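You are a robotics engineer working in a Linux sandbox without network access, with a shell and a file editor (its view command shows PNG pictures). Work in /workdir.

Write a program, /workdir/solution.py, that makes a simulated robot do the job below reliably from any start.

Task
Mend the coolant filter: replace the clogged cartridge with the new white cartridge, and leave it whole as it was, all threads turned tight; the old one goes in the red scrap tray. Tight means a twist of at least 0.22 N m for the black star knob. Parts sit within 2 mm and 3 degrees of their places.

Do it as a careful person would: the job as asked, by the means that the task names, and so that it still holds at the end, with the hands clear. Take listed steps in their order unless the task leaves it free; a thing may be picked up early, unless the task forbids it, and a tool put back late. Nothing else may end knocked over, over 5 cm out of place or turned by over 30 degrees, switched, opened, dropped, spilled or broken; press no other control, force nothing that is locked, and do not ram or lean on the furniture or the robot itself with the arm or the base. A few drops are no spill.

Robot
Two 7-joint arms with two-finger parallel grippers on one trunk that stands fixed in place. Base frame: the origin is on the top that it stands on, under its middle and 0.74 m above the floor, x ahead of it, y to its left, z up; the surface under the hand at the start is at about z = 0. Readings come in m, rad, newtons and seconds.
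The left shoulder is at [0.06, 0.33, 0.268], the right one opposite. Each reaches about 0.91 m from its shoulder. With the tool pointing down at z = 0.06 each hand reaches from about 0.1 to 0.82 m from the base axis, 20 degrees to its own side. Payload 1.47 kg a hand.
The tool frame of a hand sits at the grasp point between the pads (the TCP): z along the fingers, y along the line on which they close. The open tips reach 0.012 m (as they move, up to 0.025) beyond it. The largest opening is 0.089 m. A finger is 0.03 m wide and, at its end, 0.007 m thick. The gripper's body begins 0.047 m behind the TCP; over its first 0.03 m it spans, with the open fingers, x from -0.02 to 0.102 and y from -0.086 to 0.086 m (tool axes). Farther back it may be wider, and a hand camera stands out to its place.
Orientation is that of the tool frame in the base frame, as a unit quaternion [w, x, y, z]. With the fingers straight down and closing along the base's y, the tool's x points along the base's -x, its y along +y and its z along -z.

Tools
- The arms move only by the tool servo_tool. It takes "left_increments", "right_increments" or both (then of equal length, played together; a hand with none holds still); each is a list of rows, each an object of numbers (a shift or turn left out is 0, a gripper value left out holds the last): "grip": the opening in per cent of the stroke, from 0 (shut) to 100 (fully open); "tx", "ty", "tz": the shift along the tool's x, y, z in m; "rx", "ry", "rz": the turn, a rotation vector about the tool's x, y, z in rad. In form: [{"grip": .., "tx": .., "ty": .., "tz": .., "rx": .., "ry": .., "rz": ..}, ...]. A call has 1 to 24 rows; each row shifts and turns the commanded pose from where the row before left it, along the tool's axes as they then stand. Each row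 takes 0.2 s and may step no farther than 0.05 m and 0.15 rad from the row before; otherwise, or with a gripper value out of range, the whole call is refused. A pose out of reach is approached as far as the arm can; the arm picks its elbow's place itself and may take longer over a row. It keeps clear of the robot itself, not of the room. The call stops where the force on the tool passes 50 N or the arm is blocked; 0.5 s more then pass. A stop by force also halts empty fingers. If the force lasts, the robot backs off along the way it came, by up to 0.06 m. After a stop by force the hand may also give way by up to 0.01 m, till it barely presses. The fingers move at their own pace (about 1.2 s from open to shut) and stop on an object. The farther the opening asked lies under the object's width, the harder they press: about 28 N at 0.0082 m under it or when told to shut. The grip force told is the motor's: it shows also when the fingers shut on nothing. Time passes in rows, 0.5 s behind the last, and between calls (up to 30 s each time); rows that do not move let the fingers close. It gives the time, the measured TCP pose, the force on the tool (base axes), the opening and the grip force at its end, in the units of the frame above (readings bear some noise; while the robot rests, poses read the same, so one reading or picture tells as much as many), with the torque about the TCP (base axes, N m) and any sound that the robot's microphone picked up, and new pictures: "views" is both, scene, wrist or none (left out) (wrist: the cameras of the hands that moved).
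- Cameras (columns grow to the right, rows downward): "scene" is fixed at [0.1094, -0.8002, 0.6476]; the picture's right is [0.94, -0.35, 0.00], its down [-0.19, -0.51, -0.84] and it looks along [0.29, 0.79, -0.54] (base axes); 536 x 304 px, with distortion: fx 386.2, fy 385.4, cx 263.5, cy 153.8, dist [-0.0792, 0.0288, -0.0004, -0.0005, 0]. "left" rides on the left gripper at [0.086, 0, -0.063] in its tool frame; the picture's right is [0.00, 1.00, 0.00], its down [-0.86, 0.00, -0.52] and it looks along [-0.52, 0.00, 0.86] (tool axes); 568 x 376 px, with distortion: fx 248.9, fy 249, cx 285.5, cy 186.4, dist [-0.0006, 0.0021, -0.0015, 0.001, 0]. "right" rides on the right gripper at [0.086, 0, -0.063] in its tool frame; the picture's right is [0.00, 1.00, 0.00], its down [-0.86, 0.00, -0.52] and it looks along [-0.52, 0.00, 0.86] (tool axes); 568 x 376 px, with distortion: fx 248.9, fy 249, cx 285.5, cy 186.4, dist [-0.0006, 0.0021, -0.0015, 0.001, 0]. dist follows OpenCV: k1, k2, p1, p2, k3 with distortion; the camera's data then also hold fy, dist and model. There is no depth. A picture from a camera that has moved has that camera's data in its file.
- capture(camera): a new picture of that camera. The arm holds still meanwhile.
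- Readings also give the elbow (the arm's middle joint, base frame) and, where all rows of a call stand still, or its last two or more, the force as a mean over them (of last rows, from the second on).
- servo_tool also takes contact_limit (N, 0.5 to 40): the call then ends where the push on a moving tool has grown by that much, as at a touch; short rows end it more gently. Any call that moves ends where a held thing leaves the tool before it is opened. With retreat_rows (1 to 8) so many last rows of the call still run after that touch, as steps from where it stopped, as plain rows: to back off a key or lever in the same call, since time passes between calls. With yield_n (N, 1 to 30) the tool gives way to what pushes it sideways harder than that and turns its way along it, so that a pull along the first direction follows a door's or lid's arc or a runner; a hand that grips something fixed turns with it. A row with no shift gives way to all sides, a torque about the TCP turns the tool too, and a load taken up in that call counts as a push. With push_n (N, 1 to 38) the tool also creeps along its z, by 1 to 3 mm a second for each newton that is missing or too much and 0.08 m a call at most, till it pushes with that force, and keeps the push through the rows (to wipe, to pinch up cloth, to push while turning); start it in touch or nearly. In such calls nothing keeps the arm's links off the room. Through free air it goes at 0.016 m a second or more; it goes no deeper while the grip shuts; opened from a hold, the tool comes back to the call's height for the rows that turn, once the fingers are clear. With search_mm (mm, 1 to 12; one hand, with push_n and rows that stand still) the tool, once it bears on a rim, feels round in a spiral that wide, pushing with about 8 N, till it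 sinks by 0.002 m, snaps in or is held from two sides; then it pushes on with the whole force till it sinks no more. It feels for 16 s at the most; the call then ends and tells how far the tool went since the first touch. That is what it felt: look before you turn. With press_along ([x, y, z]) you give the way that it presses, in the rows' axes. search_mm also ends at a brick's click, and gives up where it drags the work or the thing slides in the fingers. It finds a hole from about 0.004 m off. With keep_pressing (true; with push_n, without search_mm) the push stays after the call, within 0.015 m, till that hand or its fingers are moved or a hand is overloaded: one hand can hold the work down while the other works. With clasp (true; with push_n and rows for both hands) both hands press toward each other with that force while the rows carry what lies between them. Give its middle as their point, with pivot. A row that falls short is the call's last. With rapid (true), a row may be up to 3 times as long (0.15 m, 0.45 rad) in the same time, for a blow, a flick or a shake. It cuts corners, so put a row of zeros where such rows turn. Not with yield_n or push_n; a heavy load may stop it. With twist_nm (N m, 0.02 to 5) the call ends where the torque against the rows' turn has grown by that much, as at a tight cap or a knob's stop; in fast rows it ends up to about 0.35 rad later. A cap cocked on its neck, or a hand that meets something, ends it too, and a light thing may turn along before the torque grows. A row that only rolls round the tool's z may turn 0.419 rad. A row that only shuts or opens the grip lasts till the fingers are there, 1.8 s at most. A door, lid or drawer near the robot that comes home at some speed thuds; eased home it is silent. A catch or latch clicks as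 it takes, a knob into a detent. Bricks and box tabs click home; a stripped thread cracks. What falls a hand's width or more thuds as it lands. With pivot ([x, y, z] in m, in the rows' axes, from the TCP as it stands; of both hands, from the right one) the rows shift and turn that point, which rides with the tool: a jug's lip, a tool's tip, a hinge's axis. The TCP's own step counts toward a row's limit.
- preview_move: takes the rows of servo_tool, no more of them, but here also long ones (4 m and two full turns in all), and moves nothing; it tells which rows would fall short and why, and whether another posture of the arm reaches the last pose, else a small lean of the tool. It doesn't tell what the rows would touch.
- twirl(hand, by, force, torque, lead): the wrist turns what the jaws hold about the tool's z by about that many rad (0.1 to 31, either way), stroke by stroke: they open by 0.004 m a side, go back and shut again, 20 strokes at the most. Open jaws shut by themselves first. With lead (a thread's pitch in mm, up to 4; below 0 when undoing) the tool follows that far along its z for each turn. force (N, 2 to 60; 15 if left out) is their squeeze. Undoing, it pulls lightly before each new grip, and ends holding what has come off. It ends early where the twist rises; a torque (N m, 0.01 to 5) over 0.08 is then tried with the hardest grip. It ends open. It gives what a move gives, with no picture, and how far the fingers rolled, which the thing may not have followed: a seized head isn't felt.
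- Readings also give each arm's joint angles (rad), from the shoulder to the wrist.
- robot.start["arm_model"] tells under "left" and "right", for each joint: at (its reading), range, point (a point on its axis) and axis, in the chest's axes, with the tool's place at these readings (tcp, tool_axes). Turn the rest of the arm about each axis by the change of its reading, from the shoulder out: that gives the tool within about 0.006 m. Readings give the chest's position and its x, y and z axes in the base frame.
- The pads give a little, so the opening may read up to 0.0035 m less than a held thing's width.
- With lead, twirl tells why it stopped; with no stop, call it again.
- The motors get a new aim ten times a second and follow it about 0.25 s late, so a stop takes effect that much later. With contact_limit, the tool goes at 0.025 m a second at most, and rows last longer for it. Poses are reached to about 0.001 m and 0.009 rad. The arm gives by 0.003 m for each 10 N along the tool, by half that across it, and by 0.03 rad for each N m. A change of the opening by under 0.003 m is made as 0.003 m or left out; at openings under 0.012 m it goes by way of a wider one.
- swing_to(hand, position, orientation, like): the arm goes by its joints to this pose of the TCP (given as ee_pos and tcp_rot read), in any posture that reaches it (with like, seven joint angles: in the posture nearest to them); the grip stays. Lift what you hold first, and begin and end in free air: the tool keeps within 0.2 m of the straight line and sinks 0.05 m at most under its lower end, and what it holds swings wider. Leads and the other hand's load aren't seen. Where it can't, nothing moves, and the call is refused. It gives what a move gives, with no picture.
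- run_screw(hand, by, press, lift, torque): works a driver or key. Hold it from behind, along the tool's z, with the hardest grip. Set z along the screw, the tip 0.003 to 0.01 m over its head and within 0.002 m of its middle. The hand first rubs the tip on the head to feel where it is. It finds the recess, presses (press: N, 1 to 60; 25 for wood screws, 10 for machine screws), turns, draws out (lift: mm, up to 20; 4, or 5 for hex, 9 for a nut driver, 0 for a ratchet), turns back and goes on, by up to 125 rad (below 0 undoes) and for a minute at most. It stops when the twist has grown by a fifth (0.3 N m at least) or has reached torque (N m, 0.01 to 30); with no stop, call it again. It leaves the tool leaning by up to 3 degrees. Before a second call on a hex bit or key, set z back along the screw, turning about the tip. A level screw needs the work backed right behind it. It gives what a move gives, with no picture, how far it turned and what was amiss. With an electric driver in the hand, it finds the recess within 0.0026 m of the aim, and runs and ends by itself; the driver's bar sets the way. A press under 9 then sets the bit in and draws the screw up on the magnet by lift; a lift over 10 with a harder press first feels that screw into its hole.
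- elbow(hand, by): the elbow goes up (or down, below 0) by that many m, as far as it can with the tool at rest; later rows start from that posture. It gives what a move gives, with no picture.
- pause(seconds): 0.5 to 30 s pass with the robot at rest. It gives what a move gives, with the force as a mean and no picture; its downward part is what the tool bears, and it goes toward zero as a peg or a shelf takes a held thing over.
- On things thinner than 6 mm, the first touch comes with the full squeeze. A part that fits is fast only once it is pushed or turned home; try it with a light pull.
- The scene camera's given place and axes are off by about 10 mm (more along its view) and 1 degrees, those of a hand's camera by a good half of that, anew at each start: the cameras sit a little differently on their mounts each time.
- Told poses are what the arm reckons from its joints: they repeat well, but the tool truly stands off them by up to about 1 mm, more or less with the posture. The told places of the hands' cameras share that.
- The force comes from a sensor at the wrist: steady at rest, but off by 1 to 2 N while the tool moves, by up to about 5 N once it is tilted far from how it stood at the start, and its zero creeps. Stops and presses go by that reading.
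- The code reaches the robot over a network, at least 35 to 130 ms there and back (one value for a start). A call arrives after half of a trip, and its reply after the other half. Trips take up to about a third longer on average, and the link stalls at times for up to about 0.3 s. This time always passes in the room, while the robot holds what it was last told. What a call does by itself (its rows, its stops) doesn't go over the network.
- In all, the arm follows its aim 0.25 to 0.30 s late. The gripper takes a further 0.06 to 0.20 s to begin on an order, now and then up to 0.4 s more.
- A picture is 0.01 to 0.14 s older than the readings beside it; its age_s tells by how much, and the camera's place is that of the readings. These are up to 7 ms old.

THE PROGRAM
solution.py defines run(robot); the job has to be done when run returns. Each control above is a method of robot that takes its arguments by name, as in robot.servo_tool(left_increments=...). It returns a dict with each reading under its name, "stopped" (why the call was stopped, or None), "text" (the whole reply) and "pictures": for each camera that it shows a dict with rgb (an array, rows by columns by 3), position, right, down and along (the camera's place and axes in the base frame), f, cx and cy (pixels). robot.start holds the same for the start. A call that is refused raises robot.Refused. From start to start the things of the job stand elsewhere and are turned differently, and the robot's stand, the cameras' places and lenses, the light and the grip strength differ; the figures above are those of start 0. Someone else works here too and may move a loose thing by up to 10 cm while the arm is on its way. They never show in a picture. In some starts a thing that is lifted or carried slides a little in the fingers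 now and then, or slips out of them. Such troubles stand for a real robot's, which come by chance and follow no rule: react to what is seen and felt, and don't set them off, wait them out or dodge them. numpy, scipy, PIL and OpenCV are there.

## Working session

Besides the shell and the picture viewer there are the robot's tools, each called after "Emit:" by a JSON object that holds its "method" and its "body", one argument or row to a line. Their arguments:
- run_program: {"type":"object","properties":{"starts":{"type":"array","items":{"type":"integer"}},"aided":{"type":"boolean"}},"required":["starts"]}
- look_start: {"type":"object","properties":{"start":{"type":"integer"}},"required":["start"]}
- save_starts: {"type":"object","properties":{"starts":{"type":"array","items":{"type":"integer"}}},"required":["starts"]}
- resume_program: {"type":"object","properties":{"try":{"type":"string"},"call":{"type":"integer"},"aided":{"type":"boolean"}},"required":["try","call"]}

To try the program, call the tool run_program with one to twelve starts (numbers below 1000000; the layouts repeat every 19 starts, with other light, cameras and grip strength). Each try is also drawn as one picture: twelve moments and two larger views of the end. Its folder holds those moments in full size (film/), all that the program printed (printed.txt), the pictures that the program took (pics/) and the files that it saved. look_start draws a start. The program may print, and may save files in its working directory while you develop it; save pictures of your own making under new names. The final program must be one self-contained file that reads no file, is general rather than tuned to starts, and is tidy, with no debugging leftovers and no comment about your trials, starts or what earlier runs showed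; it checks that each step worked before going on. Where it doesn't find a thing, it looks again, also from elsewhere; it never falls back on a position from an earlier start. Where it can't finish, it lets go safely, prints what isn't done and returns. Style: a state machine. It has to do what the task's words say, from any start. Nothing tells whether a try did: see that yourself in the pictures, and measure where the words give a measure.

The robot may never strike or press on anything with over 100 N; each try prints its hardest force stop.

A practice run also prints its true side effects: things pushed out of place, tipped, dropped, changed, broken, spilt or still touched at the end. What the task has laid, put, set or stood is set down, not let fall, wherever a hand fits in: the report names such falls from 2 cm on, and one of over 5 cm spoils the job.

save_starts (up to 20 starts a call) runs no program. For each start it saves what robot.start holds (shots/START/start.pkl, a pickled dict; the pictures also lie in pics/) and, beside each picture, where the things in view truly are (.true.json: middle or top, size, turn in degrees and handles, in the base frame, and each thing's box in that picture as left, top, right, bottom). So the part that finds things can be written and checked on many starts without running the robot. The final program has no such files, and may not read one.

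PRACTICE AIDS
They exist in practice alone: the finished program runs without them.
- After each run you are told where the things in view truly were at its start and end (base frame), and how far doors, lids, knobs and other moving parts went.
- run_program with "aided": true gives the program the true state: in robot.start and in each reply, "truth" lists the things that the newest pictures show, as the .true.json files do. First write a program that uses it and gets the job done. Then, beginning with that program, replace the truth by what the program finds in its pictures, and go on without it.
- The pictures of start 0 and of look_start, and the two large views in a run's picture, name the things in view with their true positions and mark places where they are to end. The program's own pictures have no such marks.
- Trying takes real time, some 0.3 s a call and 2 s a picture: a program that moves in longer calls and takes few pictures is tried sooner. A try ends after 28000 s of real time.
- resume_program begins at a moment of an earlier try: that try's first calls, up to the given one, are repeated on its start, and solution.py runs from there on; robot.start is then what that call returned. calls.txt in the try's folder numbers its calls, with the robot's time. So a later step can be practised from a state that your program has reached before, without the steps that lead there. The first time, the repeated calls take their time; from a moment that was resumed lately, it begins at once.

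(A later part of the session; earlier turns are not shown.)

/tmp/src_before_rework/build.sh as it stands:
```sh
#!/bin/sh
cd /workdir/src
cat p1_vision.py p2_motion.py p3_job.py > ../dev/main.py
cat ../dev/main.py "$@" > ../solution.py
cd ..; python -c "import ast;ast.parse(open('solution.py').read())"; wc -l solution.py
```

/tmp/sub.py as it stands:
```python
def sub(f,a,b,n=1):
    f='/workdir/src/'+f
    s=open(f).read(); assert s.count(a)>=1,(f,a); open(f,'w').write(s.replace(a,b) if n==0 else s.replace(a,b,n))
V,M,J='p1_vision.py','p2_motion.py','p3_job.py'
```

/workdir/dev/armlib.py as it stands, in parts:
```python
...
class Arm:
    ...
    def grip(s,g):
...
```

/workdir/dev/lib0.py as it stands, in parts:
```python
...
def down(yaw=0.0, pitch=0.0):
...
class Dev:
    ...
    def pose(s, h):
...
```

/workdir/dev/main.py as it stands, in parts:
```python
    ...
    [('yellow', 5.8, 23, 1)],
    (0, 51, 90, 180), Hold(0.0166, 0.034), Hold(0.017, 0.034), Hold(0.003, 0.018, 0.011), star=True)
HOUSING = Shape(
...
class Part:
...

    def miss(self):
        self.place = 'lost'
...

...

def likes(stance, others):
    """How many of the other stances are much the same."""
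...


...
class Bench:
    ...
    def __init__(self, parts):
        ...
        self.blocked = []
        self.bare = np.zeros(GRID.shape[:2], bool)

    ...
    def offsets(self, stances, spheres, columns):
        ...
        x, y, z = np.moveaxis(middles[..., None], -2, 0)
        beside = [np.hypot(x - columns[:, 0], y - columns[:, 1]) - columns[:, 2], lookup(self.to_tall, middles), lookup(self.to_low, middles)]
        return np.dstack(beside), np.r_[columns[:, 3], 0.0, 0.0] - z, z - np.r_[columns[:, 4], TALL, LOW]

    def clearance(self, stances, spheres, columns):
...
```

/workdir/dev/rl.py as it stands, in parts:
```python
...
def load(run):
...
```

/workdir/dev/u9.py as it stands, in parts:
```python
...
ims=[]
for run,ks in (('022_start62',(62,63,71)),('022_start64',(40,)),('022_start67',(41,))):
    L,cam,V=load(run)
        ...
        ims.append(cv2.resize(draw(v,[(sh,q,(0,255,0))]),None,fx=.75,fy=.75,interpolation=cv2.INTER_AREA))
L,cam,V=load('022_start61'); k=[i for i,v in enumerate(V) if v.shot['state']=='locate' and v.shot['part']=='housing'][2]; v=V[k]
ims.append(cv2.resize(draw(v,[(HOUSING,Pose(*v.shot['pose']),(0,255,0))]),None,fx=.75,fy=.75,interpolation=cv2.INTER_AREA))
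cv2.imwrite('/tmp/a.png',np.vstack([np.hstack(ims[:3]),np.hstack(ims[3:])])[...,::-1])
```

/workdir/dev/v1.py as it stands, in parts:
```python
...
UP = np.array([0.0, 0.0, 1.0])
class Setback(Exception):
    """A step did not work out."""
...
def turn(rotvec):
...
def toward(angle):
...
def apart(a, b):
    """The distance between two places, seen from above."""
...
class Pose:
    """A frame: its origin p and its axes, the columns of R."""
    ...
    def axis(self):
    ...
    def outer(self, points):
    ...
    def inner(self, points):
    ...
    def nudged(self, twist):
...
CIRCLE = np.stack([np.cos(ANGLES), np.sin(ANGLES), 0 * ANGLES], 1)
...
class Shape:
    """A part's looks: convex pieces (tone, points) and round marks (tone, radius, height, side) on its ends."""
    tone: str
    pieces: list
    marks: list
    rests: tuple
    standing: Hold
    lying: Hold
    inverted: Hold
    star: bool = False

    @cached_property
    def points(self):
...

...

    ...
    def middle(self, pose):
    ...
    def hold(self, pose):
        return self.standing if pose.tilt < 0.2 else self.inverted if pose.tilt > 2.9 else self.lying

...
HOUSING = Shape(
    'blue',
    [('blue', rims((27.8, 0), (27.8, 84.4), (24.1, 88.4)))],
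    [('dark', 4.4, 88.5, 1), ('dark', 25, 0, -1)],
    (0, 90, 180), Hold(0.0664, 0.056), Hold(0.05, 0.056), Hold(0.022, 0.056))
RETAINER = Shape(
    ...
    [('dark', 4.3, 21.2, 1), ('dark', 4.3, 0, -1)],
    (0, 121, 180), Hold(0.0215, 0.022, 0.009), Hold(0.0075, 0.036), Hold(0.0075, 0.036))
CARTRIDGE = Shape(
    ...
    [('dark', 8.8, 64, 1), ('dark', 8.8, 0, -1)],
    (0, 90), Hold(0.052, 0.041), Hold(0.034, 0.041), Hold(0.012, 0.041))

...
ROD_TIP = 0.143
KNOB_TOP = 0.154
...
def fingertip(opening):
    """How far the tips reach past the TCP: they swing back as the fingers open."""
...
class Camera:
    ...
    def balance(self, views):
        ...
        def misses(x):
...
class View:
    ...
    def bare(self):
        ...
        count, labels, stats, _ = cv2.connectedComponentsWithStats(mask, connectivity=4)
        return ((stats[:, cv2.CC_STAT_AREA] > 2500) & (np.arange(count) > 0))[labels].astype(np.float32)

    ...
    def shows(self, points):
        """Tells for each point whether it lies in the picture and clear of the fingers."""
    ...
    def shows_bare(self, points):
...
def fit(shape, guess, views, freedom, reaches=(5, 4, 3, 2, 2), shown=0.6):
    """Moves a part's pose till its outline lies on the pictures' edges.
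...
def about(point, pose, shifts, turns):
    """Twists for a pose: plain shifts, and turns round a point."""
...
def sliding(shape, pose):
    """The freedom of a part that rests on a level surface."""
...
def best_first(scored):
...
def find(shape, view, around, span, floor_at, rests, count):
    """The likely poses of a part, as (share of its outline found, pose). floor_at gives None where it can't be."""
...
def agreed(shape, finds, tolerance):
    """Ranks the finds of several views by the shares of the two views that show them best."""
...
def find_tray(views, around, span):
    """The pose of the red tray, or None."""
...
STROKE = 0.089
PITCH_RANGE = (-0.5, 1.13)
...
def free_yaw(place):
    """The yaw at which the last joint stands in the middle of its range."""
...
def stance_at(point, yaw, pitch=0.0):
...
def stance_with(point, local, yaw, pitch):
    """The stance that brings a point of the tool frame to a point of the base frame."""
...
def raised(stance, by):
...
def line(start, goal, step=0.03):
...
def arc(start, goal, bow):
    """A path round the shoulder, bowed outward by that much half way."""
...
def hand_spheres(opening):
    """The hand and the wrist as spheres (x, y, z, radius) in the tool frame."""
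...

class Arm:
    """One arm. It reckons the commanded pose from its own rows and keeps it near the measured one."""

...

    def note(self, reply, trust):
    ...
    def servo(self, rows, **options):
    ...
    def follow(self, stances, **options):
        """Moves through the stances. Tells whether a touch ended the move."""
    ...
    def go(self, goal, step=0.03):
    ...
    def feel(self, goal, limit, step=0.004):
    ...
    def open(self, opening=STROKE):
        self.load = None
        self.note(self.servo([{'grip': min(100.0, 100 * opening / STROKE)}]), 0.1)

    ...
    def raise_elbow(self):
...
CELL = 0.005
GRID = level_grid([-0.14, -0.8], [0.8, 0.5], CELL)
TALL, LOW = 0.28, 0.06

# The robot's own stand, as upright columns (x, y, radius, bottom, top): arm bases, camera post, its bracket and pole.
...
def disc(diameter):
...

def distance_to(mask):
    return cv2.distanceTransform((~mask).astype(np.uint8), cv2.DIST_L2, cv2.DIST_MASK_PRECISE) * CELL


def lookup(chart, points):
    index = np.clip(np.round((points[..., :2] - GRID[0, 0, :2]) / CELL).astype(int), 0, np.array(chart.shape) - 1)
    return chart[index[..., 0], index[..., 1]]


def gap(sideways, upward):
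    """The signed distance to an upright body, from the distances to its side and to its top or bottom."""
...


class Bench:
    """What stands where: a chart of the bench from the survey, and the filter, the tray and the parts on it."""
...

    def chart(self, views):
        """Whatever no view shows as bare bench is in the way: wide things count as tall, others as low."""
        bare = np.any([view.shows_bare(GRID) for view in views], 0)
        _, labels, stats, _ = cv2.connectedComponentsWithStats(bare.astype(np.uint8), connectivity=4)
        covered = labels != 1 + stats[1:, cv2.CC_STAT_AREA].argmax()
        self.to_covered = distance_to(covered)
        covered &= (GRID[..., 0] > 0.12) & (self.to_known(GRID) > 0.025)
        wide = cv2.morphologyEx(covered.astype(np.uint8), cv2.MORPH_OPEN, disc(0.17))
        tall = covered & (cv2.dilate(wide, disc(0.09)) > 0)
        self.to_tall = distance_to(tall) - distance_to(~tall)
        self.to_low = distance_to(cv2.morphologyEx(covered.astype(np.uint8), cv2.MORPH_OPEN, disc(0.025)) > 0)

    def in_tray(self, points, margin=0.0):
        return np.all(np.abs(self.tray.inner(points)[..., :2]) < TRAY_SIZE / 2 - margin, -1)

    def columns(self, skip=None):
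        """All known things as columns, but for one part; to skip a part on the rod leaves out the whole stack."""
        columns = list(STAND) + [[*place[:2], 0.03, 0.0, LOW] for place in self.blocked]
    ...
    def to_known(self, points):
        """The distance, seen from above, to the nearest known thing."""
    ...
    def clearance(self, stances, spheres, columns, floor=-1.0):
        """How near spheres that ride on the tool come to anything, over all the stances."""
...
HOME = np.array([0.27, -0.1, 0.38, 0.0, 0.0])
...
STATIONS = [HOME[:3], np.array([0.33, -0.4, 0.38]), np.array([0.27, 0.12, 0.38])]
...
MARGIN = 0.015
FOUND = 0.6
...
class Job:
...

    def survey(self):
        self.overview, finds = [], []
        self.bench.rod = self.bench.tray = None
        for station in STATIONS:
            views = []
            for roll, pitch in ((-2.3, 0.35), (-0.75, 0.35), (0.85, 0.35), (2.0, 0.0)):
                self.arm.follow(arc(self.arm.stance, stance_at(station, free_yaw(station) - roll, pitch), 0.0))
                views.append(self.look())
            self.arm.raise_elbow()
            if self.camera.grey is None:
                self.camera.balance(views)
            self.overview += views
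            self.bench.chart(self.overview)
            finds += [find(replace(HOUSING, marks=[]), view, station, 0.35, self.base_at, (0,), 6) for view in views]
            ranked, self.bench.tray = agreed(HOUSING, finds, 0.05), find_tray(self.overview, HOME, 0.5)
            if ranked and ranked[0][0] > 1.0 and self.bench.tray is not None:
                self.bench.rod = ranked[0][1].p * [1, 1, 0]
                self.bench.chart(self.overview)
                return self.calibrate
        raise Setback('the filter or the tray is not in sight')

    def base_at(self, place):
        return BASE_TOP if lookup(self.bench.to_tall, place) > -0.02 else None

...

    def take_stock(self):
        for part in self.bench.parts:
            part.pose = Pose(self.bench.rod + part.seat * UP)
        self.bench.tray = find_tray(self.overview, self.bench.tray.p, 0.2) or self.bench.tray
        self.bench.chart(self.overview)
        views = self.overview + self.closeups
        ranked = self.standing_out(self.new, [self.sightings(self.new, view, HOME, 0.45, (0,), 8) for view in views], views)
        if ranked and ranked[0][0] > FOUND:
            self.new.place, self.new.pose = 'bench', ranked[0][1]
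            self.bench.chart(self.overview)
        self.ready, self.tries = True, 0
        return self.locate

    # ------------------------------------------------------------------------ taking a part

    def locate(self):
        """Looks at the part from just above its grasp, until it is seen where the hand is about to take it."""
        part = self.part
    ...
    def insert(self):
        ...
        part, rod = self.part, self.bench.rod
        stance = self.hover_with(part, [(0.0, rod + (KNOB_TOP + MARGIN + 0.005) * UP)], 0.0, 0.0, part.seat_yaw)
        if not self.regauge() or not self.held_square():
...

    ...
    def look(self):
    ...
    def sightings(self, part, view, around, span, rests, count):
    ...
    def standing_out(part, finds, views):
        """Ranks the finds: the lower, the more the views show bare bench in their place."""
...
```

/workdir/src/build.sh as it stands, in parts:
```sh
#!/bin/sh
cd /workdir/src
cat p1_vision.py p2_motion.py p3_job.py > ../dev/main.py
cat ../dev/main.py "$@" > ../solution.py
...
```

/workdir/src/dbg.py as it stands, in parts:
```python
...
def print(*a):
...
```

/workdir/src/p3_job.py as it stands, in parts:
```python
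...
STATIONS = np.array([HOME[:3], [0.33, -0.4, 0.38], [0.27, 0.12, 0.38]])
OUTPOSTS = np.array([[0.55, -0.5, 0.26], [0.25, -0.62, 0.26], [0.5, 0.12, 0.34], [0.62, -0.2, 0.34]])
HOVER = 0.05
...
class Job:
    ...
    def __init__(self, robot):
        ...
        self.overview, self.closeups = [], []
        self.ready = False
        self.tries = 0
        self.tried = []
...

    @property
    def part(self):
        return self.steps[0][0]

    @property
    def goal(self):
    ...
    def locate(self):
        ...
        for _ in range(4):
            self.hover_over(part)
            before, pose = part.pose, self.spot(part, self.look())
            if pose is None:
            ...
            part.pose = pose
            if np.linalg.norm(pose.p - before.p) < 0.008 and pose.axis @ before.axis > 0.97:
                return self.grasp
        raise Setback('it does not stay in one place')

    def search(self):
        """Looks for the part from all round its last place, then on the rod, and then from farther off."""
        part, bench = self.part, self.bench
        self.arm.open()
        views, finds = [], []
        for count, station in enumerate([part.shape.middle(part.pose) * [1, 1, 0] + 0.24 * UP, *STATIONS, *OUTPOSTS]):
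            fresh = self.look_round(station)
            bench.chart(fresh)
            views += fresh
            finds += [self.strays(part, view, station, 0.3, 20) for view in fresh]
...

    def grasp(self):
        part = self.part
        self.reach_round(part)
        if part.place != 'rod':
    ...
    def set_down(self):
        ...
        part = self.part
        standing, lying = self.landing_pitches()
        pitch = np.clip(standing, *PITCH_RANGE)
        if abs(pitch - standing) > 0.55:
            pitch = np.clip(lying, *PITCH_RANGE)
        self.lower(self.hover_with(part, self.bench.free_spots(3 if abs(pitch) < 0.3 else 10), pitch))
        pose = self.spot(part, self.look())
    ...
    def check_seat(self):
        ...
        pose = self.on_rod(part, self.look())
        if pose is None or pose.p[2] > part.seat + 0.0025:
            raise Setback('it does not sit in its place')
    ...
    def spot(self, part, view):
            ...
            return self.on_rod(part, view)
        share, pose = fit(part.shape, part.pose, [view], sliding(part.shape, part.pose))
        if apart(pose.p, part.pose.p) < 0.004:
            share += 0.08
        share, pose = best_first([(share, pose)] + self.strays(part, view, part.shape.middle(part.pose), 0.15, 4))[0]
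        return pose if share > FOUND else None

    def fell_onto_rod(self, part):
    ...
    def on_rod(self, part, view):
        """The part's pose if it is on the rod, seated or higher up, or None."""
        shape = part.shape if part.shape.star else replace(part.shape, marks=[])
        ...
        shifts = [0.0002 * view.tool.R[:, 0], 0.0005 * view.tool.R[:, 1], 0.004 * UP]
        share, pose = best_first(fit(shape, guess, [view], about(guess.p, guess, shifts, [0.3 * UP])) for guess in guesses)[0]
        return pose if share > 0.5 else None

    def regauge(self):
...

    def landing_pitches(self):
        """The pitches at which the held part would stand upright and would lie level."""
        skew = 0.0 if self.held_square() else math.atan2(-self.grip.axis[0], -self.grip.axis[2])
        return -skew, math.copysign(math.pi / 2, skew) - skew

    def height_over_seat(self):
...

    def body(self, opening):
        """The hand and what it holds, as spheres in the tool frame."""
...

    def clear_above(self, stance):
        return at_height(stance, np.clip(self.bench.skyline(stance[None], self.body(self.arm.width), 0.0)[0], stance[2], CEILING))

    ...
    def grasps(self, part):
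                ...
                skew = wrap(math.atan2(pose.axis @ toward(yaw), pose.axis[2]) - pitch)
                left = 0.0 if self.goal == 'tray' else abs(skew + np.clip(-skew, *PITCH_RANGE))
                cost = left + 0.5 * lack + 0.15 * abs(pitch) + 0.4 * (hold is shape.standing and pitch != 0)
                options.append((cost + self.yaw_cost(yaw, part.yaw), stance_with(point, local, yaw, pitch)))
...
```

View /workdir/runs/021_start104/film.png

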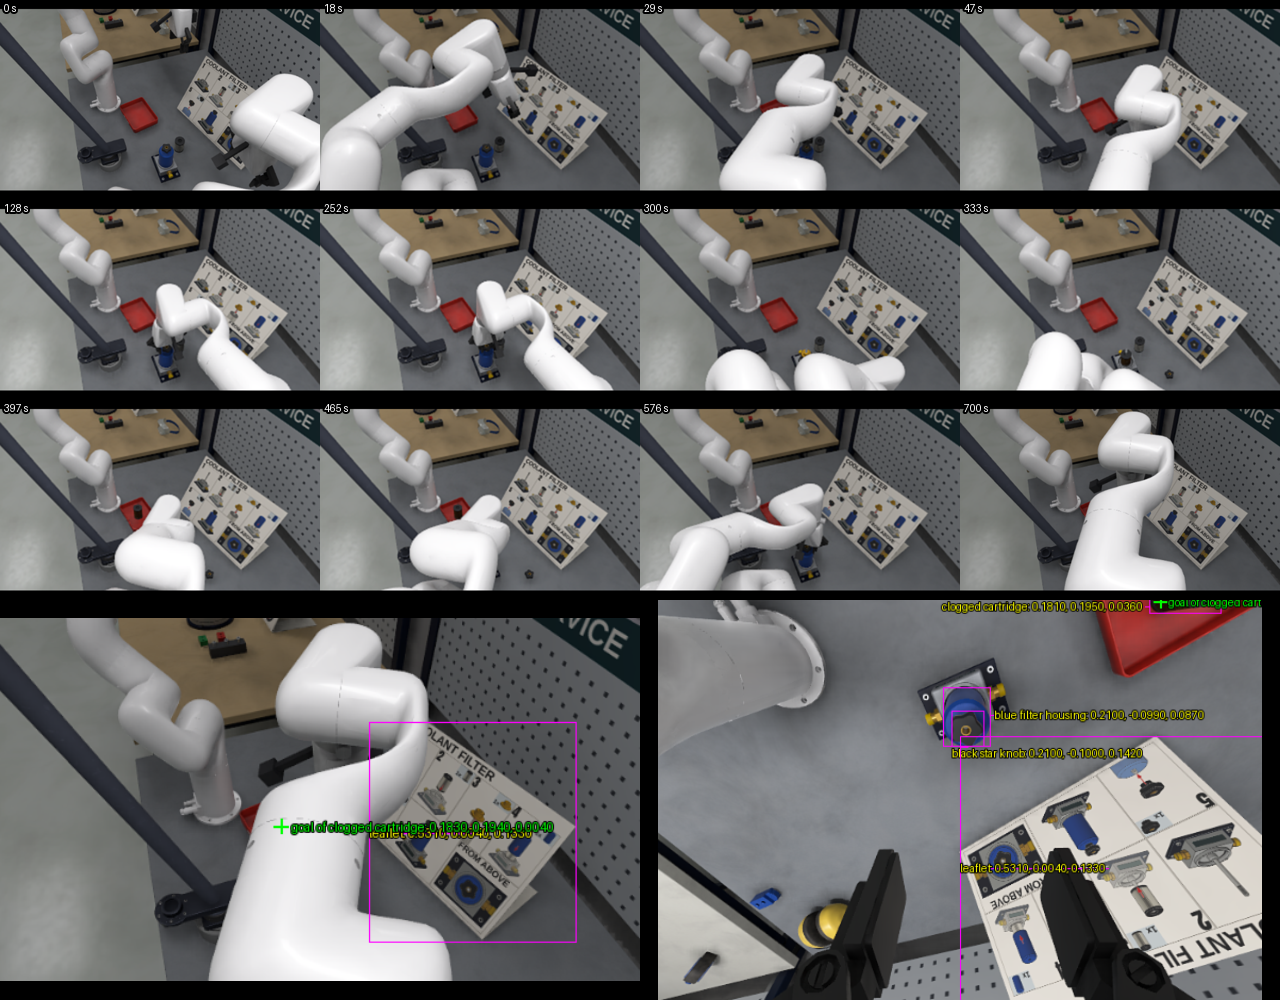

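```bash
cd /workdir; python - <<'E'
import json,glob,math,numpy as np
for n in range(19):
    T={}
    for f in glob.glob(f'shots/{n}/pics/*.true.json'):
        t=json.load(open(f))
        for x in (t if isinstance(t,list) else t.get('things',t)): T[x['name']]=x
    l=T['leaflet']; h=T['blue filter housing']['centre']
    a=math.radians(l['yaw']+90); nrm=np.array([math.cos(a),math.sin(a)]); tan=np.array([-nrm[1],nrm[0]])
    d=np.array(l['centre'][:2])-h[:2]
    print(n,'leaflet',l['centre'][:2],'normal',round(l['yaw']+90),'rod',h[:2],'front',round(d@nrm-.0965,3),'lateral',round(d@tan,3),'lateral from base',round(np.array(l['centre'][:2])@tan,3),'others',[(k,T[k]['centre'][:2],T[k]['size']) for k in T if k not in('leaflet','blue filter housing','black star knob','scrap','red scrap tray','white cartridge')])
E
grep -B6 -A3 "fell short" runs/022_start59/full.txt runs/022_start60/full.txt | cut -c1-220 | head -60
```

```text
0 leaflet [0.578, -0.14] normal 4 rod [0.21, -0.05] front 0.264 lateral -0.115 lateral from base -0.18 others []
1 leaflet [0.514, -0.098] normal -5 rod [0.21, 0.0] front 0.215 lateral -0.071 lateral from base -0.053 others []
2 leaflet [0.552, -0.049] normal 12 rod [0.26, -0.05] front 0.189 lateral -0.06 lateral from base -0.163 others []
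3 leaflet [0.605, -0.063] normal -21 rod [0.26, -0.05] front 0.23 lateral 0.112 lateral from base 0.158 others []
4 leaflet [0.549, -0.055] normal -7 rod [0.26, -0.15] front 0.179 lateral 0.13 lateral from base 0.012 others []
5 leaflet [0.482, -0.186] normal 19 rod [0.21, -0.15] front 0.149 lateral -0.123 lateral from base -0.333 others []
6 leaflet [0.56, 0.078] normal -19 rod [0.26, -0.05] front 0.145 lateral 0.219 lateral from base 0.256 others []
7 leaflet [0.535, -0.171] normal -20 rod [0.26, -0.15] front 0.169 lateral 0.074 lateral from base 0.022 others []
8 leaflet [0.53, -0.187] normal -17 rod [0.26, -0.05] front 0.202 lateral -0.052 lateral from base -0.024 others []
9 leaflet [0.531, 0.004] normal 16 rod [0.21, -0.1] front 0.241 lateral 0.011 lateral from base -0.143 others [('ear defenders', [0.62, -0.6], [0.126, 0.191, 0.082])]
10 leaflet [0.444, -0.067] normal 9 rod [0.16, -0.15] front 0.197 lateral 0.038 lateral from base -0.136 others []
11 leaflet [0.467, 0.021] normal -14 rod [0.21, -0.1] front 0.124 lateral 0.18 lateral from base 0.133 others []
12 leaflet [0.56, -0.019] normal 5 rod [0.26, 0.0] front 0.201 lateral -0.045 lateral from base -0.068 others []
13 leaflet [0.543, -0.103] normal -5 rod [0.26, -0.15] front 0.181 lateral 0.071 lateral from base -0.055 others []
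14 leaflet [0.514, 0.006] normal 13 rod [0.26, -0.05] front 0.164 lateral -0.003 lateral from base -0.11 others []
15 leaflet [0.586, -0.195] normal -9 rod [0.26, -0.1] front 0.24 lateral -0.043 lateral from base -0.101 others []
16 leaflet [0.628, -0.147] normal -19 rod [0.26, -0.05] front 0.283 lateral 0.028 lateral from base 0.065 others []
17 leaflet [0.631, 0.03] normal 4 rod [0.26, 0.0] front 0.276 lateral 0.004 lateral from base -0.014 others []
18 leaflet [0.507, -0.139] normal -1 rod [0.21, 0.0] front 0.203 lateral -0.134 lateral from base -0.13 others []
runs/022_start59/full.txt-    regauge #53 True slide [-2.0, -0.2, -0.4] [ 0.256 -0.05   0.075] tilt 3.9 err [-1.7, -0.3, 0.2] true tilt 4 over seat 1.3
runs/022_start59/full.txt-      gap 1.3 foot off [-0.7, -0.3]
runs/022_start59/full.txt-      gap 1.3 foot off [-0.7, -0.3]
runs/022_start59/full.txt-      gap 1.3 foot off [-0.7, -0.3]
runs/022_start59/full.txt- insert      new cartridge     t   735 cpu  0.3 [ 0.256 -0.051  0.109 -0.305 -0.014] w 0.0407 j [0.8, -0.3, 0.2, 2.7, 0.1, 0.7, -1.9]
runs/022_start59/full.txt- check_seat  new cartridge     t   738 cpu  0.0 [ 0.251 -0.053  0.154 -0.307  0.   ] w 0.0673 j [0.8, -0.3, 0.2, 2.6, 0.1, 0.9, -1.9]
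runs/022_start59/full.txt:new cartridge: the arm fell short
runs/022_start59/full.txt- recover     new cartridge     t   742 cpu  0.0 [ 0.251 -0.053  0.25  -0.305 -0.   ] w 0.0673 j [0.8, -0.5, 0.2, 2.4, 0.1, 1.2, -2.0]
runs/022_start59/full.txt- reset_posture new cartridge     t   745 cpu  0.0 [ 0.27  -0.1    0.38  -0.002  0.002] w 0.0673 j [0.9, -0.5, -0.0, 2.1, -0.0, 1.6, -2.3]
runs/022_start59/full.txt-      hover [ 0.259 -0.05   0.108 -0.942  0.   ] room 44
--
runs/022_start60/full.txt-    regauge #79 True slide [-0.9, 0.2, -1.0] [ 0.261 -0.052  0.087] tilt 0.1 err [0.6, -0.5, -0.3] true tilt 0 over seat 0.5
runs/022_start60/full.txt-      gap 0.5 foot off [1.2, -1.6]
runs/022_start60/full.txt-      gap 0.5 foot off [1.2, -1.6]
runs/022_start60/full.txt-      gap 0.5 foot off [1.2, -1.6]
runs/022_start60/full.txt- insert      housing           t   942 cpu  0.2 [ 0.26  -0.051  0.119 -0.305  0.009] w 0.056 j [0.8, -0.2, 0.2, 2.6, 0.1, 0.8, -1.9]
runs/022_start60/full.txt- check_seat  housing           t   945 cpu  0.0 [ 0.263 -0.055  0.166 -0.305  0.009] w 0.0815 j [0.8, -0.4, 0.2, 2.6, 0.1, 0.9, -2.0]
runs/022_start60/full.txt:housing: the arm fell short
runs/022_start60/full.txt- recover     housing           t   949 cpu  0.0 [ 0.263 -0.055  0.25  -0.305  0.008] w 0.0815 j [0.8, -0.5, 0.1, 2.4, 0.1, 1.2, -2.0]
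runs/022_start60/full.txt- reset_posture housing           t   952 cpu  0.0 [ 0.27  -0.101  0.38  -0.002  0.004] w 0.0815 j [0.9, -0.5, -0.0, 2.1, -0.0, 1.6, -2.3]
runs/022_start60/full.txt-      hover [ 0.259 -0.05   0.12  -0.942  0.   ] room 61
--
runs/022_start60/full.txt-    regauge #82 True slide [-1.5, -0.2, -0.8] [ 0.259 -0.051  0.087] tilt 1.9 err [0.3, -0.8, -0.1] true tilt 0 over seat 0.7
runs/022_start60/full.txt-      gap 0.7 foot off [0.6, -2.2]
runs/022_start60/full.txt-      gap 0.7 foot off [0.6, -2.2]
runs/022_start60/full.txt-      gap 0.7 foot off [0.6, -2.2]
runs/022_start60/full.txt- insert      housing           t   993 cpu  0.2 [ 0.259 -0.05   0.119 -0.944  0.004] w 0.056 j [0.7, -0.3, 0.2, 2.6, 0.1, 0.8, -1.3]
runs/022_start60/full.txt- check_seat  housing           t   996 cpu  0.0 [ 0.256 -0.053  0.166 -0.935 -0.001] w 0.0815 j [0.7, -0.4, 0.2, 2.6, 0.1, 0.9, -1.3]
runs/022_start60/full.txt:housing: the arm fell short
runs/022_start60/full.txt- recover     housing           t  1000 cpu  0.0 [ 0.256 -0.053  0.25  -0.935  0.   ] w 0.0815 j [0.7, -0.5, 0.2, 2.4, 0.1, 1.2, -1.3]
runs/022_start60/full.txt- reset_posture housing           t  1003 cpu  0.0 [ 0.27  -0.1    0.38  -0.     0.004] w 0.0815 j [0.9, -0.5, -0.0, 2.1, -0.0, 1.6, -2.3]
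runs/022_start60/full.txt-      hover [ 0.259 -0.05   0.12  -1.571  0.   ] room 61
```

```bash
cd /workdir; cp -r src /tmp/src_rework1; cat > /tmp/ed1.py <<'E'
exec(open('/tmp/sub.py').read())
# --- chart
sub(M, '''TALL, LOW = 0.28, 0.06
MARGIN''', '''LOW = 0.06
SLOPE = ((0.03, 0.13), (0.065, 0.2), (0.1, 0.28))
MARGIN''')
sub(M, '''def distance_to(mask):
    return cv2.distanceTransform((~mask).astype(np.uint8), cv2.DIST_L2, cv2.DIST_MASK_PRECISE) * CELL
''', '''def distance_to(mask):
    """For each cell the distance to the marked ones, below 0 among them."""
    outside, inside = (cv2.distanceTransform(cells.astype(np.uint8), cv2.DIST_L2, cv2.DIST_MASK_PRECISE) for cells in (~mask, mask))
    return (outside - inside) * CELL


def opened(mask, diameter):
    return cv2.morphologyEx(mask.astype(np.uint8), cv2.MORPH_OPEN, disc(diameter))
''')
a=open('/workdir/src/'+M).read()
i=a.index('        self.bare = np.zeros'); k=a.index('    def in_tray')
a=a[:i]+'''
    def chart(self, views):
        """What no view shows as bare bench is in the way. Narrow things count as low; the wide leaflet rises away from its front edge."""
        bare = np.any([view.shows_bare(GRID) for view in views], 0)
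        for part in self.parts:
            if part.place == 'bench':
                bare |= np.linalg.norm((GRID - part.pose.p)[..., :2], axis=2) < part.shape.radius + 0.015
        _, labels, stats, _ = cv2.connectedComponentsWithStats(bare.astype(np.uint8), connectivity=4)
        covered = labels != 1 + stats[1:, cv2.CC_STAT_AREA].argmax()
        self.to_covered = distance_to(covered)
        covered &= (GRID[..., 0] > 0.12) & (self.to_known(GRID) > 0.025)
        tall = covered & (cv2.dilate(opened(covered, 0.17), disc(0.09)) > 0)
        self.to_tall = distance_to(tall)
        back = front_normal(tall)
        self.layers = [distance_to(opened(covered, 0.025) > 0)] + [distance_to(tall & lookup(tall, GRID - depth * back)) for depth, _ in SLOPE]

'''+a[k:]
open('/workdir/src/'+M,'w').write(a)
sub(M, '''def gap(sideways''', '''def front_normal(mask):
    """The direction into the marked area across its longest straight edge that faces the robot."""
    edge = GRID[mask & ~lookup(mask, GRID - [CELL, 0, 0]) & (np.abs(GRID[..., 1] + 0.07) < 0.35)]
    bins = np.arange(-0.2, 1.0, CELL)
    return max((toward(angle) for angle in np.radians(range(-40, 41, 2))),
               key=lambda normal: np.convolve(np.histogram(edge @ normal, bins)[0], [1, 2, 1]).max())


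def gap(sideways''')
sub(M, '''        beside = [np.hypot(x - columns[:, 0], y - columns[:, 1]) - columns[:, 2], lookup(self.to_tall, middles), lookup(self.to_low, middles)]
        return np.dstack(beside), np.r_[columns[:, 3], 0.0, 0.0] - z, z - np.r_[columns[:, 4], TALL, LOW]
''', '''        beside = [np.hypot(x - columns[:, 0], y - columns[:, 1]) - columns[:, 2]] + [lookup(layer, middles) for layer in self.layers]
        tops = [LOW] + [top for _, top in SLOPE]
        return np.dstack(beside), np.r_[columns[:, 3], np.zeros(len(tops))] - z, z - np.r_[columns[:, 4], tops]
''')
sub(M, "min(100.0, 100 * opening / STROKE)}]), 0.1)", "min(100.0, 100 * opening / STROKE)}]), 1.0)")
# --- survey
a=open('/workdir/src/'+J).read()
i=a.index('    def survey(self)'); k=a.index('    def base_at')
a=a[:i]+'''    def survey(self):
        """Looks all round from each station, a little shifted at every new try."""
        bench, headings = self.bench, [(-2.3, 0.35), (-0.75, 0.35), (0.85, 0.35), (2.0, 0.0)]
        self.overview, bench.rod, bench.tray = [], None, None
        for station in STATIONS + 0.04 * min(self.tries, 1) * toward(2.4 * self.tries):
            for roll, pitch in headings:
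                self.arm.follow(arc(self.arm.stance, stance_at(station, free_yaw(station) - roll, pitch), 0.0))
                self.overview.append(self.look())
            self.arm.raise_elbow()
            headings.reverse()
        self.camera.balance(self.overview[:4])
        bench.chart(self.overview)
        finds = [find(replace(HOUSING, marks=[]), view, HOME, 0.4, self.base_at, (0,), 6) for view in self.overview]
        ranked, bench.tray = agreed(HOUSING, finds, 0.05), find_tray(self.overview, HOME, 0.5)
        if not ranked or ranked[0][0] < 1.0 or bench.tray is None:
            raise Setback('the filter or the tray is not in sight')
        bench.rod = ranked[0][1].p * [1, 1, 0]
        bench.chart(self.overview)
        return self.calibrate

'''+a[k:]
i=a.index('    def take_stock(self)'); k=a.index('    # ------------------------------------------------------------------------ taking a part')
a=a[:i]+'''    def take_stock(self):
        """Finds the new cartridge before anything is taken apart."""
        bench, new, views = self.bench, self.new, self.overview + self.closeups
        for part in bench.parts:
            part.pose = Pose(bench.rod + part.seat * UP)
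        bench.tray = find_tray(self.overview, bench.tray.p, 0.2) or bench.tray
        bench.chart(self.overview)
        rests = new.shape.rests[:1 + self.tries]
        score, new.pose = self.standing_out(new, [self.sightings(new, view, HOME, 0.45, rests, 8) for view in views], views)
        if score < FOUND:
            raise Setback('the new cartridge is not in sight')
        new.place = 'bench'
        bench.chart(self.overview)
        self.ready, self.tries = True, 0
        return self.locate

'''+a[k:]
open('/workdir/src/'+J,'w').write(a)
sub(J, "            bench.chart(fresh)\n", "")
sub(J, "[[0.55, -0.5, 0.26], [0.25, -0.62, 0.26], [0.5, 0.12, 0.34], [0.62, -0.2, 0.34]]", "[[0.55, -0.5, 0.26], [0.25, -0.62, 0.26]]")
sub(J, "(KNOB_TOP + MARGIN + 0.005) * UP", "(ROD_TIP + MARGIN + 0.005) * UP")
E
python /tmp/ed1.py; src/build.sh; cat > dev/u8.py <<'E'
from u3 import *
rows=[];ims=[]
for run in ['022_start57','022_start58','022_start59','022_start60','022_start61','022_start62','022_start63','022_start64','022_start65','022_start66','022_start67','022_start68']:
    L,cam,V=load(run); ov=[v for v in V if v.shot['state']=='survey']
    lf=next(t for v in ov for t in v.shot['truth'] if t['name']=='leaflet')
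    def at(st): return [v for v in V if v.shot['state']=='search' and apart(v.tool.p,st)<.01][:3]
    extra=at(STATIONS[1])+at(STATIONS[2])
    b=Bench([]); b.rod=L['rod']; b.tray=find_tray(ov,HOME,.5); b.chart(ov+extra)
    n=front_normal(b.to_tall<0); print(run,len(extra),round(math.degrees(math.atan2(n[1],n[0]))),lf['yaw']+90)
    im=np.full(GRID.shape,230,np.uint8); im[b.to_covered<=0]=(170,170,170)
    for l,c in zip(b.layers,[(90,160,90),(230,170,170),(220,120,120),(160,60,60)]): im[l<0]=c
    R=turn(UP*math.radians(lf['yaw'])); c=np.array([[x,y,0] for x,y in((-.21,-.0965),(.21,-.0965),(.21,.0965),(-.21,.0965))])@R.T+lf['centre']
    cv2.polylines(im,[((c[:,:2]-GRID[0,0,:2])/CELL)[:,::-1].round().astype(np.int32)],True,(0,0,255))
    im=np.ascontiguousarray(im[::-1,::-1]); cv2.putText(im,str(len(extra)),(3,180),0,.5,(0,0,0)); ims.append(np.pad(im,((2,2),(2,2),(0,0))))
cv2.imwrite('/tmp/a.png',np.vstack([np.hstack(ims[i:i+4]) for i in (0,4,8)])[...,::-1])
E
cd dev; python u8.py
```

```text
1459 solution.py
022_start57 0 4 4.0
022_start58 0 -6 -5.0
022_start59 0 12 12.0
022_start60 0 -20 -21.0
022_start61 6 -4 -7.0
022_start62 6 20 19.0
022_start63 0 -18 -19.0
022_start64 6 -20 -20.0
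022_start65 6 -16 -17.0
022_start66 6 16 16.0
022_start67 0 8 9.0
022_start68 0 -14 -14.0
```

View /tmp/a.png

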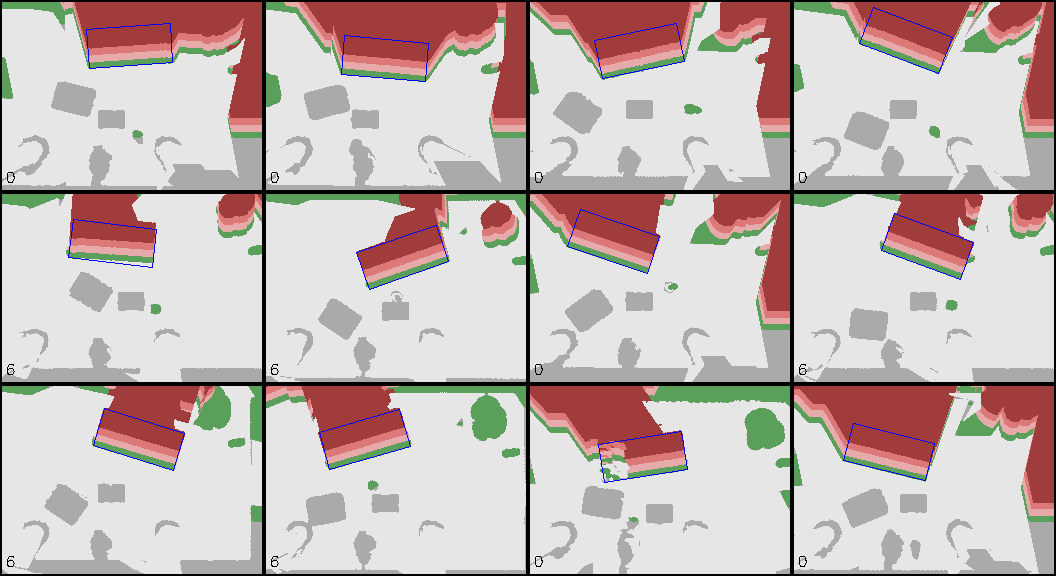

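```bash
cd /workdir/dev; cat > u10.py <<'E'
from u3 import *
L,cam,V=load('022_start67'); ov=[v for v in V if v.shot['state']=='survey']
ims=[]
for v in ov[:4]:
    im=v.picture['rgb'].copy(); e=cv2.morphologyEx(v.bare.astype(np.uint8),cv2.MORPH_GRADIENT,np.ones((2,2)))>0; im[e]=(255,0,255); ims.append(im)
print(cam.grey)
cv2.imwrite('/tmp/a.png',np.vstack([np.hstack(ims[:2]),np.hstack(ims[2:])])[...,::-1])
E
python u10.py
```

```text
[139. 132. 128.]
```

View /tmp/a.png

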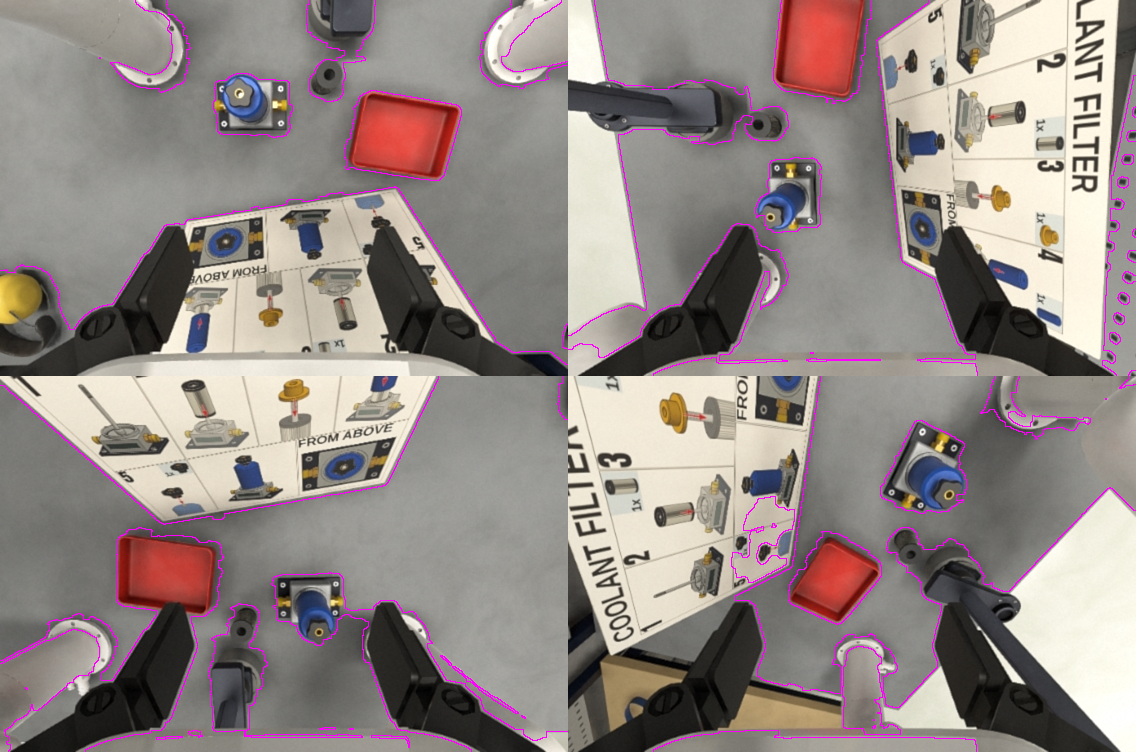

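```bash
cd /workdir; cat > /tmp/ed2.py <<'E'
exec(open('/tmp/sub.py').read())
sub(V, "cv2.CC_STAT_AREA] > 2500)", "cv2.CC_STAT_AREA] > 8000)")
sub(M, '''        bare = np.any([view.shows_bare(GRID) for view in views], 0)
''', '''        bare = sum(view.shows_bare(GRID) for view in views) >= np.clip(sum(view.shows(GRID) for view in views) // 2, 1, 2)
''')
sub(M, "What no view shows as bare bench is in the way.", "What is not seen to be bare bench is in the way.")
# --- landing
sub(V, '''    """A part's looks: convex pieces (tone, points) and round marks (tone, radius, height, side) on its ends."""
    tone: str
    pieces: list
    marks: list
    rests: tuple
''', '''    """A part's looks: convex pieces (tone, points) and round marks (tone, radius, height, side) on its ends.

    It can rest at the tilts in rests (degrees), and rights itself from a lean of up to steady (rad).
    """
    tone: str
    pieces: list
    marks: list
    rests: tuple
    steady: float
''')
sub(V, "(0, 51, 90, 180), Hold", "(0, 51, 90, 180), 0.45, Hold")
sub(V, "(0, 90, 180), Hold", "(0, 90, 180), 0.4, Hold")
sub(V, "(0, 121, 180), Hold", "(0, 121, 180), 0.9, Hold")
sub(V, "(0, 90), Hold", "(0, 90), 0.45, Hold")
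sub(M, '''def likes(stance''', '''def landing(shape, skew):
    """For a part that leans by skew in the level hand: the most upright rest that the wrist can give it, and the pitch for that."""
    for rest in np.radians(shape.rests):
        wanted = math.copysign(rest, skew) - skew
        pitch = np.clip(wanted, *PITCH_RANGE)
        if abs(wanted - pitch) < (0.1 if rest else shape.steady):
            break
    return rest, pitch


def likes(stance''')
sub(J, '''        standing, lying = self.landing_pitches()
        pitch = np.clip(standing, *PITCH_RANGE)
        if abs(pitch - standing) > 0.55:
            pitch = np.clip(lying, *PITCH_RANGE)
''', '''        _, pitch = landing(part.shape, self.skew())
''')
sub(J, '''        part, bench = self.part, self.bench
        pitch = np.clip(min(self.landing_pitches(), key=abs), *PITCH_RANGE)
''', '''        part, bench, skew = self.part, self.bench, self.skew()
        pitch = np.clip(min(-skew, math.copysign(math.pi / 2, skew) - skew, key=abs), *PITCH_RANGE)
''')
sub(J, '''    def landing_pitches(self):
        """The pitches at which the held part would stand upright and would lie level."""
        skew = 0.0 if self.held_square() else math.atan2(-self.grip.axis[0], -self.grip.axis[2])
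        return -skew, math.copysign(math.pi / 2, skew) - skew
''', '''    def skew(self):
        """How far the held part would lean with the fingers straight down."""
        return 0.0 if self.held_square() else math.atan2(-self.grip.axis[0], -self.grip.axis[2])
''')
sub(J, '''                left = 0.0 if self.goal == 'tray' else abs(skew + np.clip(-skew, *PITCH_RANGE))
''', '''                rest, release = landing(shape, skew)
                left = 0.0 if self.goal == 'tray' else rest + abs(abs(skew + release) - rest)
''')
# --- spot
sub(J, '''        share, pose = fit(part.shape, part.pose, [view], sliding(part.shape, part.pose))
        if apart(pose.p, part.pose.p) < 0.004:
            share += 0.08
        share, pose = best_first([(share, pose)] + self.strays(part, view, part.shape.middle(part.pose), 0.15, 4))[0]
        return pose if share > FOUND else None
''', '''        share, pose = fit(part.shape, part.pose, [view], sliding(part.shape, part.pose))
        if share > 0.4 and apart(pose.p, part.pose.p) < 0.004:
            share = max(share, FOUND) + 0.08
        share, pose = best_first([(share, pose)] + self.strays(part, view, part.shape.middle(part.pose), 0.15, 4))[0]
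        return pose if share > FOUND else None
''')
# --- crooked on the rod
sub(J, '''        """The part's pose if it is on the rod, seated or higher up, or None."""''', '''        """The part's pose if it is on the rod, whether seated, higher up or askew, or None."""''')
sub(J, '''        share, pose = best_first(fit(shape, guess, [view], about(guess.p, guess, shifts, [0.3 * UP])) for guess in guesses)[0]
        return pose if share > 0.5 else None
''', '''        found = [fit(shape, guess, [view], about(guess.p, guess, shifts, [0.3 * UP])) for guess in guesses]
        for guess in guesses:
            freedom = about(shape.middle(guess), guess, np.diag([0.002, 0.002, 0.004]), np.diag([0.08, 0.08, 0.3]))
            share, pose = fit(shape, guess, [view], freedom, (12, 8, 5, 3, 2, 2))
            if pose.tilt > 0.06:
                found.append((share - 0.2, pose))
        share, pose = best_first(found)[0]
        return pose if share > 0.5 else None
''')
sub(J, "if pose is None or pose.p[2] > part.seat + 0.0025:", "if pose is None or pose.p[2] > part.seat + 0.0025 or pose.tilt > 0.05:")
sub(V, "return self.standing if pose.tilt < 0.2 else", "return self.standing if pose.tilt < 0.35 else")
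# --- drawing a part clear
sub(J, '''            self.hover_over(part)
            before, pose = part.pose, self.spot(part, self.look())''', '''            stance = self.hover_over(part)
            before, pose = part.pose, self.spot(part, self.look())''')
sub(J, '''pose.axis @ before.axis > 0.97:
                return self.grasp
''', '''pose.axis @ before.axis > 0.97:
                hemmed_in = self.room(stance) < 0.001 or part.misses(pose) > 1
                return self.draw_clear if hemmed_in and part.top < 0.065 and not self.drawn_last else self.grasp
''')
sub(J, '''    def grasp(self):
        part = self.part
''', '''    def draw_clear(self):
        """Sets the fingertips on a low part that lies too close to something, and draws it toward open bench."""
        part, opening, self.drawn_last = self.part, 0.55 * self.hold.width, True
        self.arm.open(opening)
        top = part.pose.outer(UP * self.hold.height) * [1, 1, 0] + part.top * UP
        yaws = self.grasp_yaws(part)
        stance = self.hover([(0.0, stance_with(top, [0, 0, fingertip(opening)], yaw, 0.0)) for yaw in yaws], [opening], 0.02)
        if not self.arm.feel(raised(stance, -0.015), 2, 0.003):
            raise Setback('the fingertips did not meet it')
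        start = self.arm.stance
        body = np.vstack([hand_spheres(opening), spheres(self.arm.tool.inner(part.pose.outer(part.shape.points)))])
        shift = max((np.r_[0.04 * spoke, 0, 0] for spoke in CIRCLE[::3]),
                    key=lambda shift: sum(self.bench.clearance((start + share * shift)[None], body, self.bench.columns(part)) for share in (0.3, 0.6, 1.0)))
        self.arm.note(self.arm.servo(self.arm.rows(line(start, start + shift, 0.003)), push_n=3, contact_limit=15), 1.0)
        part.pose = part.pose.nudged(np.r_[(self.arm.stance - start)[:2], 0, 0, 0, 0])
        self.arm.go(raised(self.arm.stance, 0.01), 0.002)
        self.arm.go(raised(self.arm.stance, HOVER))
        return self.again(self.locate)

    def grasp(self):
        part, self.drawn_last = self.part, False
''')
sub(J, "        self.ready = False\n", "        self.ready = self.drawn_last = False\n")
sub(V, '''    def miss(self):''', '''    @property
    def top(self):
        return self.pose.outer(self.shape.points)[:, 2].max()

    def miss(self):''')
sub(M, '''class Arm:''', '''def spheres(points):
    return np.c_[points[::5], np.full(len(points[::5]), 0.002)]


class Arm:''')
a=open('/workdir/src/'+J).read()
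i=a.index('    def body(self'); k=a.index('    def clear_above')
a=a[:i]+'''    def body(self, *openings):
        """The hand, at these openings or as it is, and what it holds, as spheres in the tool frame."""
        hands = [hand_spheres(opening) for opening in openings or [self.arm.width]]
        return np.vstack(hands + [spheres(self.grip.outer(self.part.shape.points))] * bool(self.arm.load))

    def room(self, stance, openings=None):
        """How much room there is on the way down to a stance, and for the fingers to close or open there."""
        body = self.body(*(openings or (self.hold.width, self.hold.width + SPARE)))
        return self.bench.clearance(line(raised(stance, 0.14), stance, 0.02), body, self.bench.columns(self.part))

'''+a[k:]
a=a.replace('self.body(self.arm.width)','self.body()')
open('/workdir/src/'+J,'w').write(a)
E
python /tmp/ed2.py; grep -n "def hover" -A70 src/p3_job.py | head -90
```

```text
504:    def hover(self, options, opening, height):
505-        """Takes the best of (cost, stance) that is clear, in reach and unlike those that failed, and goes to that height above it."""
506-        body, columns = self.body(opening), self.bench.columns(self.part)
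507-        scored, unreached, self.target = [], [], None
508-        for cost, stance in options:
509-            room = self.bench.clearance(line(raised(stance, 0.14), stance, 0.02), body, columns)
510-            if room > -0.03:
511-                scored.append((-cost - strain(stance) - 50 * max(MARGIN - room, 0) - 0.7 * likes(stance, self.tried), stance))
512-        for _, stance in best_first(scored):
513-            if len(unreached) < 25 and not likes(stance, unreached):
514-                if self.arm.reaches(np.vstack(self.route(raised(stance, height)) + [stance])):
515-                    self.target = stance
516-                    self.travel(raised(stance, height))
517-                    return stance
518-                unreached.append(stance)
519-        raise OutOfReach('there is no clear way to the place')
520-
521-    def yaw_cost(self, yaw, wanted):
522-        return 0.0 if wanted is None else 0.15 * min(abs(wrap(yaw - wanted)), 1.5)
523-
524-    def grasps(self, part):
525-        """The ways to take a part as it rests, as (cost, stance). They cost more the more the part must be regrasped."""
526-        shape, pose, hold = part.shape, part.pose, part.shape.hold(part.pose)
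527-        pitches = (0.0, -0.26, 0.26, PITCH_RANGE[0], 0.5, 0.8, PITCH_RANGE[1])
528-        if hold is shape.lying:
529-            yaws = math.atan2(pose.axis[1], pose.axis[0]) + np.array([0, math.pi])
530-        elif hold is shape.standing and shape.star:
531-            yaws = math.atan2(pose.R[1, 0], pose.R[0, 0]) + np.arange(10) * LOBE / 2
532-        else:
533-            yaws = (part.yaw or 0.0) + ANGLES[::3]
534-        if hold is shape.standing:
535-            pitches = pitches[:1] if part.place == 'rod' else pitches[:4]
536-        point = pose.outer(UP * hold.height)
537-        floor = pose.outer(shape.points)[:, 2].min()
538-        options = []
539-        for pitch in pitches:
540-            sink = 0.015 * abs(math.sin(pitch)) + 0.01 * math.cos(pitch)
541-            lack = max(0.0, 1 - (point[2] - floor - hold.ledge - 0.002) / sink)
542-            local = [-0.015 * lack * np.sign(pitch), 0, fingertip(hold.width) - 0.01 * (1 - lack)]
543-            for yaw in yaws:
544-                skew = wrap(math.atan2(pose.axis @ toward(yaw), pose.axis[2]) - pitch)
545-                rest, release = landing(shape, skew)
546-                left = 0.0 if self.goal == 'tray' else rest + abs(abs(skew + release) - rest)
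547-                cost = left + 0.5 * lack + 0.15 * abs(pitch) + 0.4 * (hold is shape.standing and pitch != 0)
548-                options.append((cost + self.yaw_cost(yaw, part.yaw), stance_with(point, local, yaw, pitch)))
549-        return options
550-
551:    def hover_over(self, part):
552-        self.hold = part.shape.hold(part.pose)
553-        opening = min(self.hold.width + SPARE, STROKE)
554-        if abs(self.arm.width - opening) > 0.004:
555-            self.arm.open(opening)
556-        stance = self.hover(self.grasps(part), opening, HOVER)
557-        part.yaw = stance[YAW]
558-        return stance
559-
560:    def hover_with(self, part, spots, pitch, height=CARRY, yaw=None):
561-        """Carries the part to above one of the (cost, place) spots. Gives the stance at which it would touch."""
562-        R = attitudes(np.array([0, 0, 0, 0, pitch]))
563-        corners = np.array([[x, 0, fingertip(self.arm.width)] for x in (-0.015, 0.015)])
564-        lowest = (np.vstack([self.grip.outer(part.shape.points), corners]) @ R[2]).min()
565-        middle = part.shape.middle(self.grip)
566-        options = [(cost + self.yaw_cost(option, yaw), stance_with(place + (middle @ R[2] - lowest) * UP, middle, option, pitch))
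567-                   for cost, place in spots for option in (yaw or 0.0) + ANGLES[::3]]
568-        stance = self.hover(options, self.hold.width + SPARE, height)
569-        part.yaw = stance[YAW]
570-        return stance
571-
572-    def reach_round(self, part):
573-        if self.arm.feel(self.hover_over(part), 5, 0.005):
574-            raise Setback('the fingers met something on the way down')
575-
576-    def pinch(self, part):
577-        self.arm.shut()
578-        if not -0.005 < self.arm.width - self.hold.width < 0.005:
579-            raise Setback('the fingers did not close on it as they should')
580-        self.grip = self.arm.tool.inverse() @ part.pose
581-        self.grip.p[1] -= self.grip.outer(UP * self.hold.height)[1]
582-
583-    def way_out(self, start):
584-        """The shift that a part needs, if any, to come out from under something before it is lifted."""
585-        body, columns = self.body(), self.bench.columns()
586-        shifts = [np.zeros(5)] + [np.r_[0.025 * spoke, 0, 0] for spoke in CIRCLE[::5]]
587-        rooms = [self.bench.clearance(line(raised(start, 0.03) + shift, raised(start, 0.12) + shift, 0.015), body, columns)
588-                 for shift in shifts]
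589-        return shifts[0] if rooms[0] > 0.003 else shifts[int(np.argmax(rooms))]
590-
591-    def lower(self, stance):
592-        """Lowers the part until it rests, and lets go."""
593-        part = self.part
```

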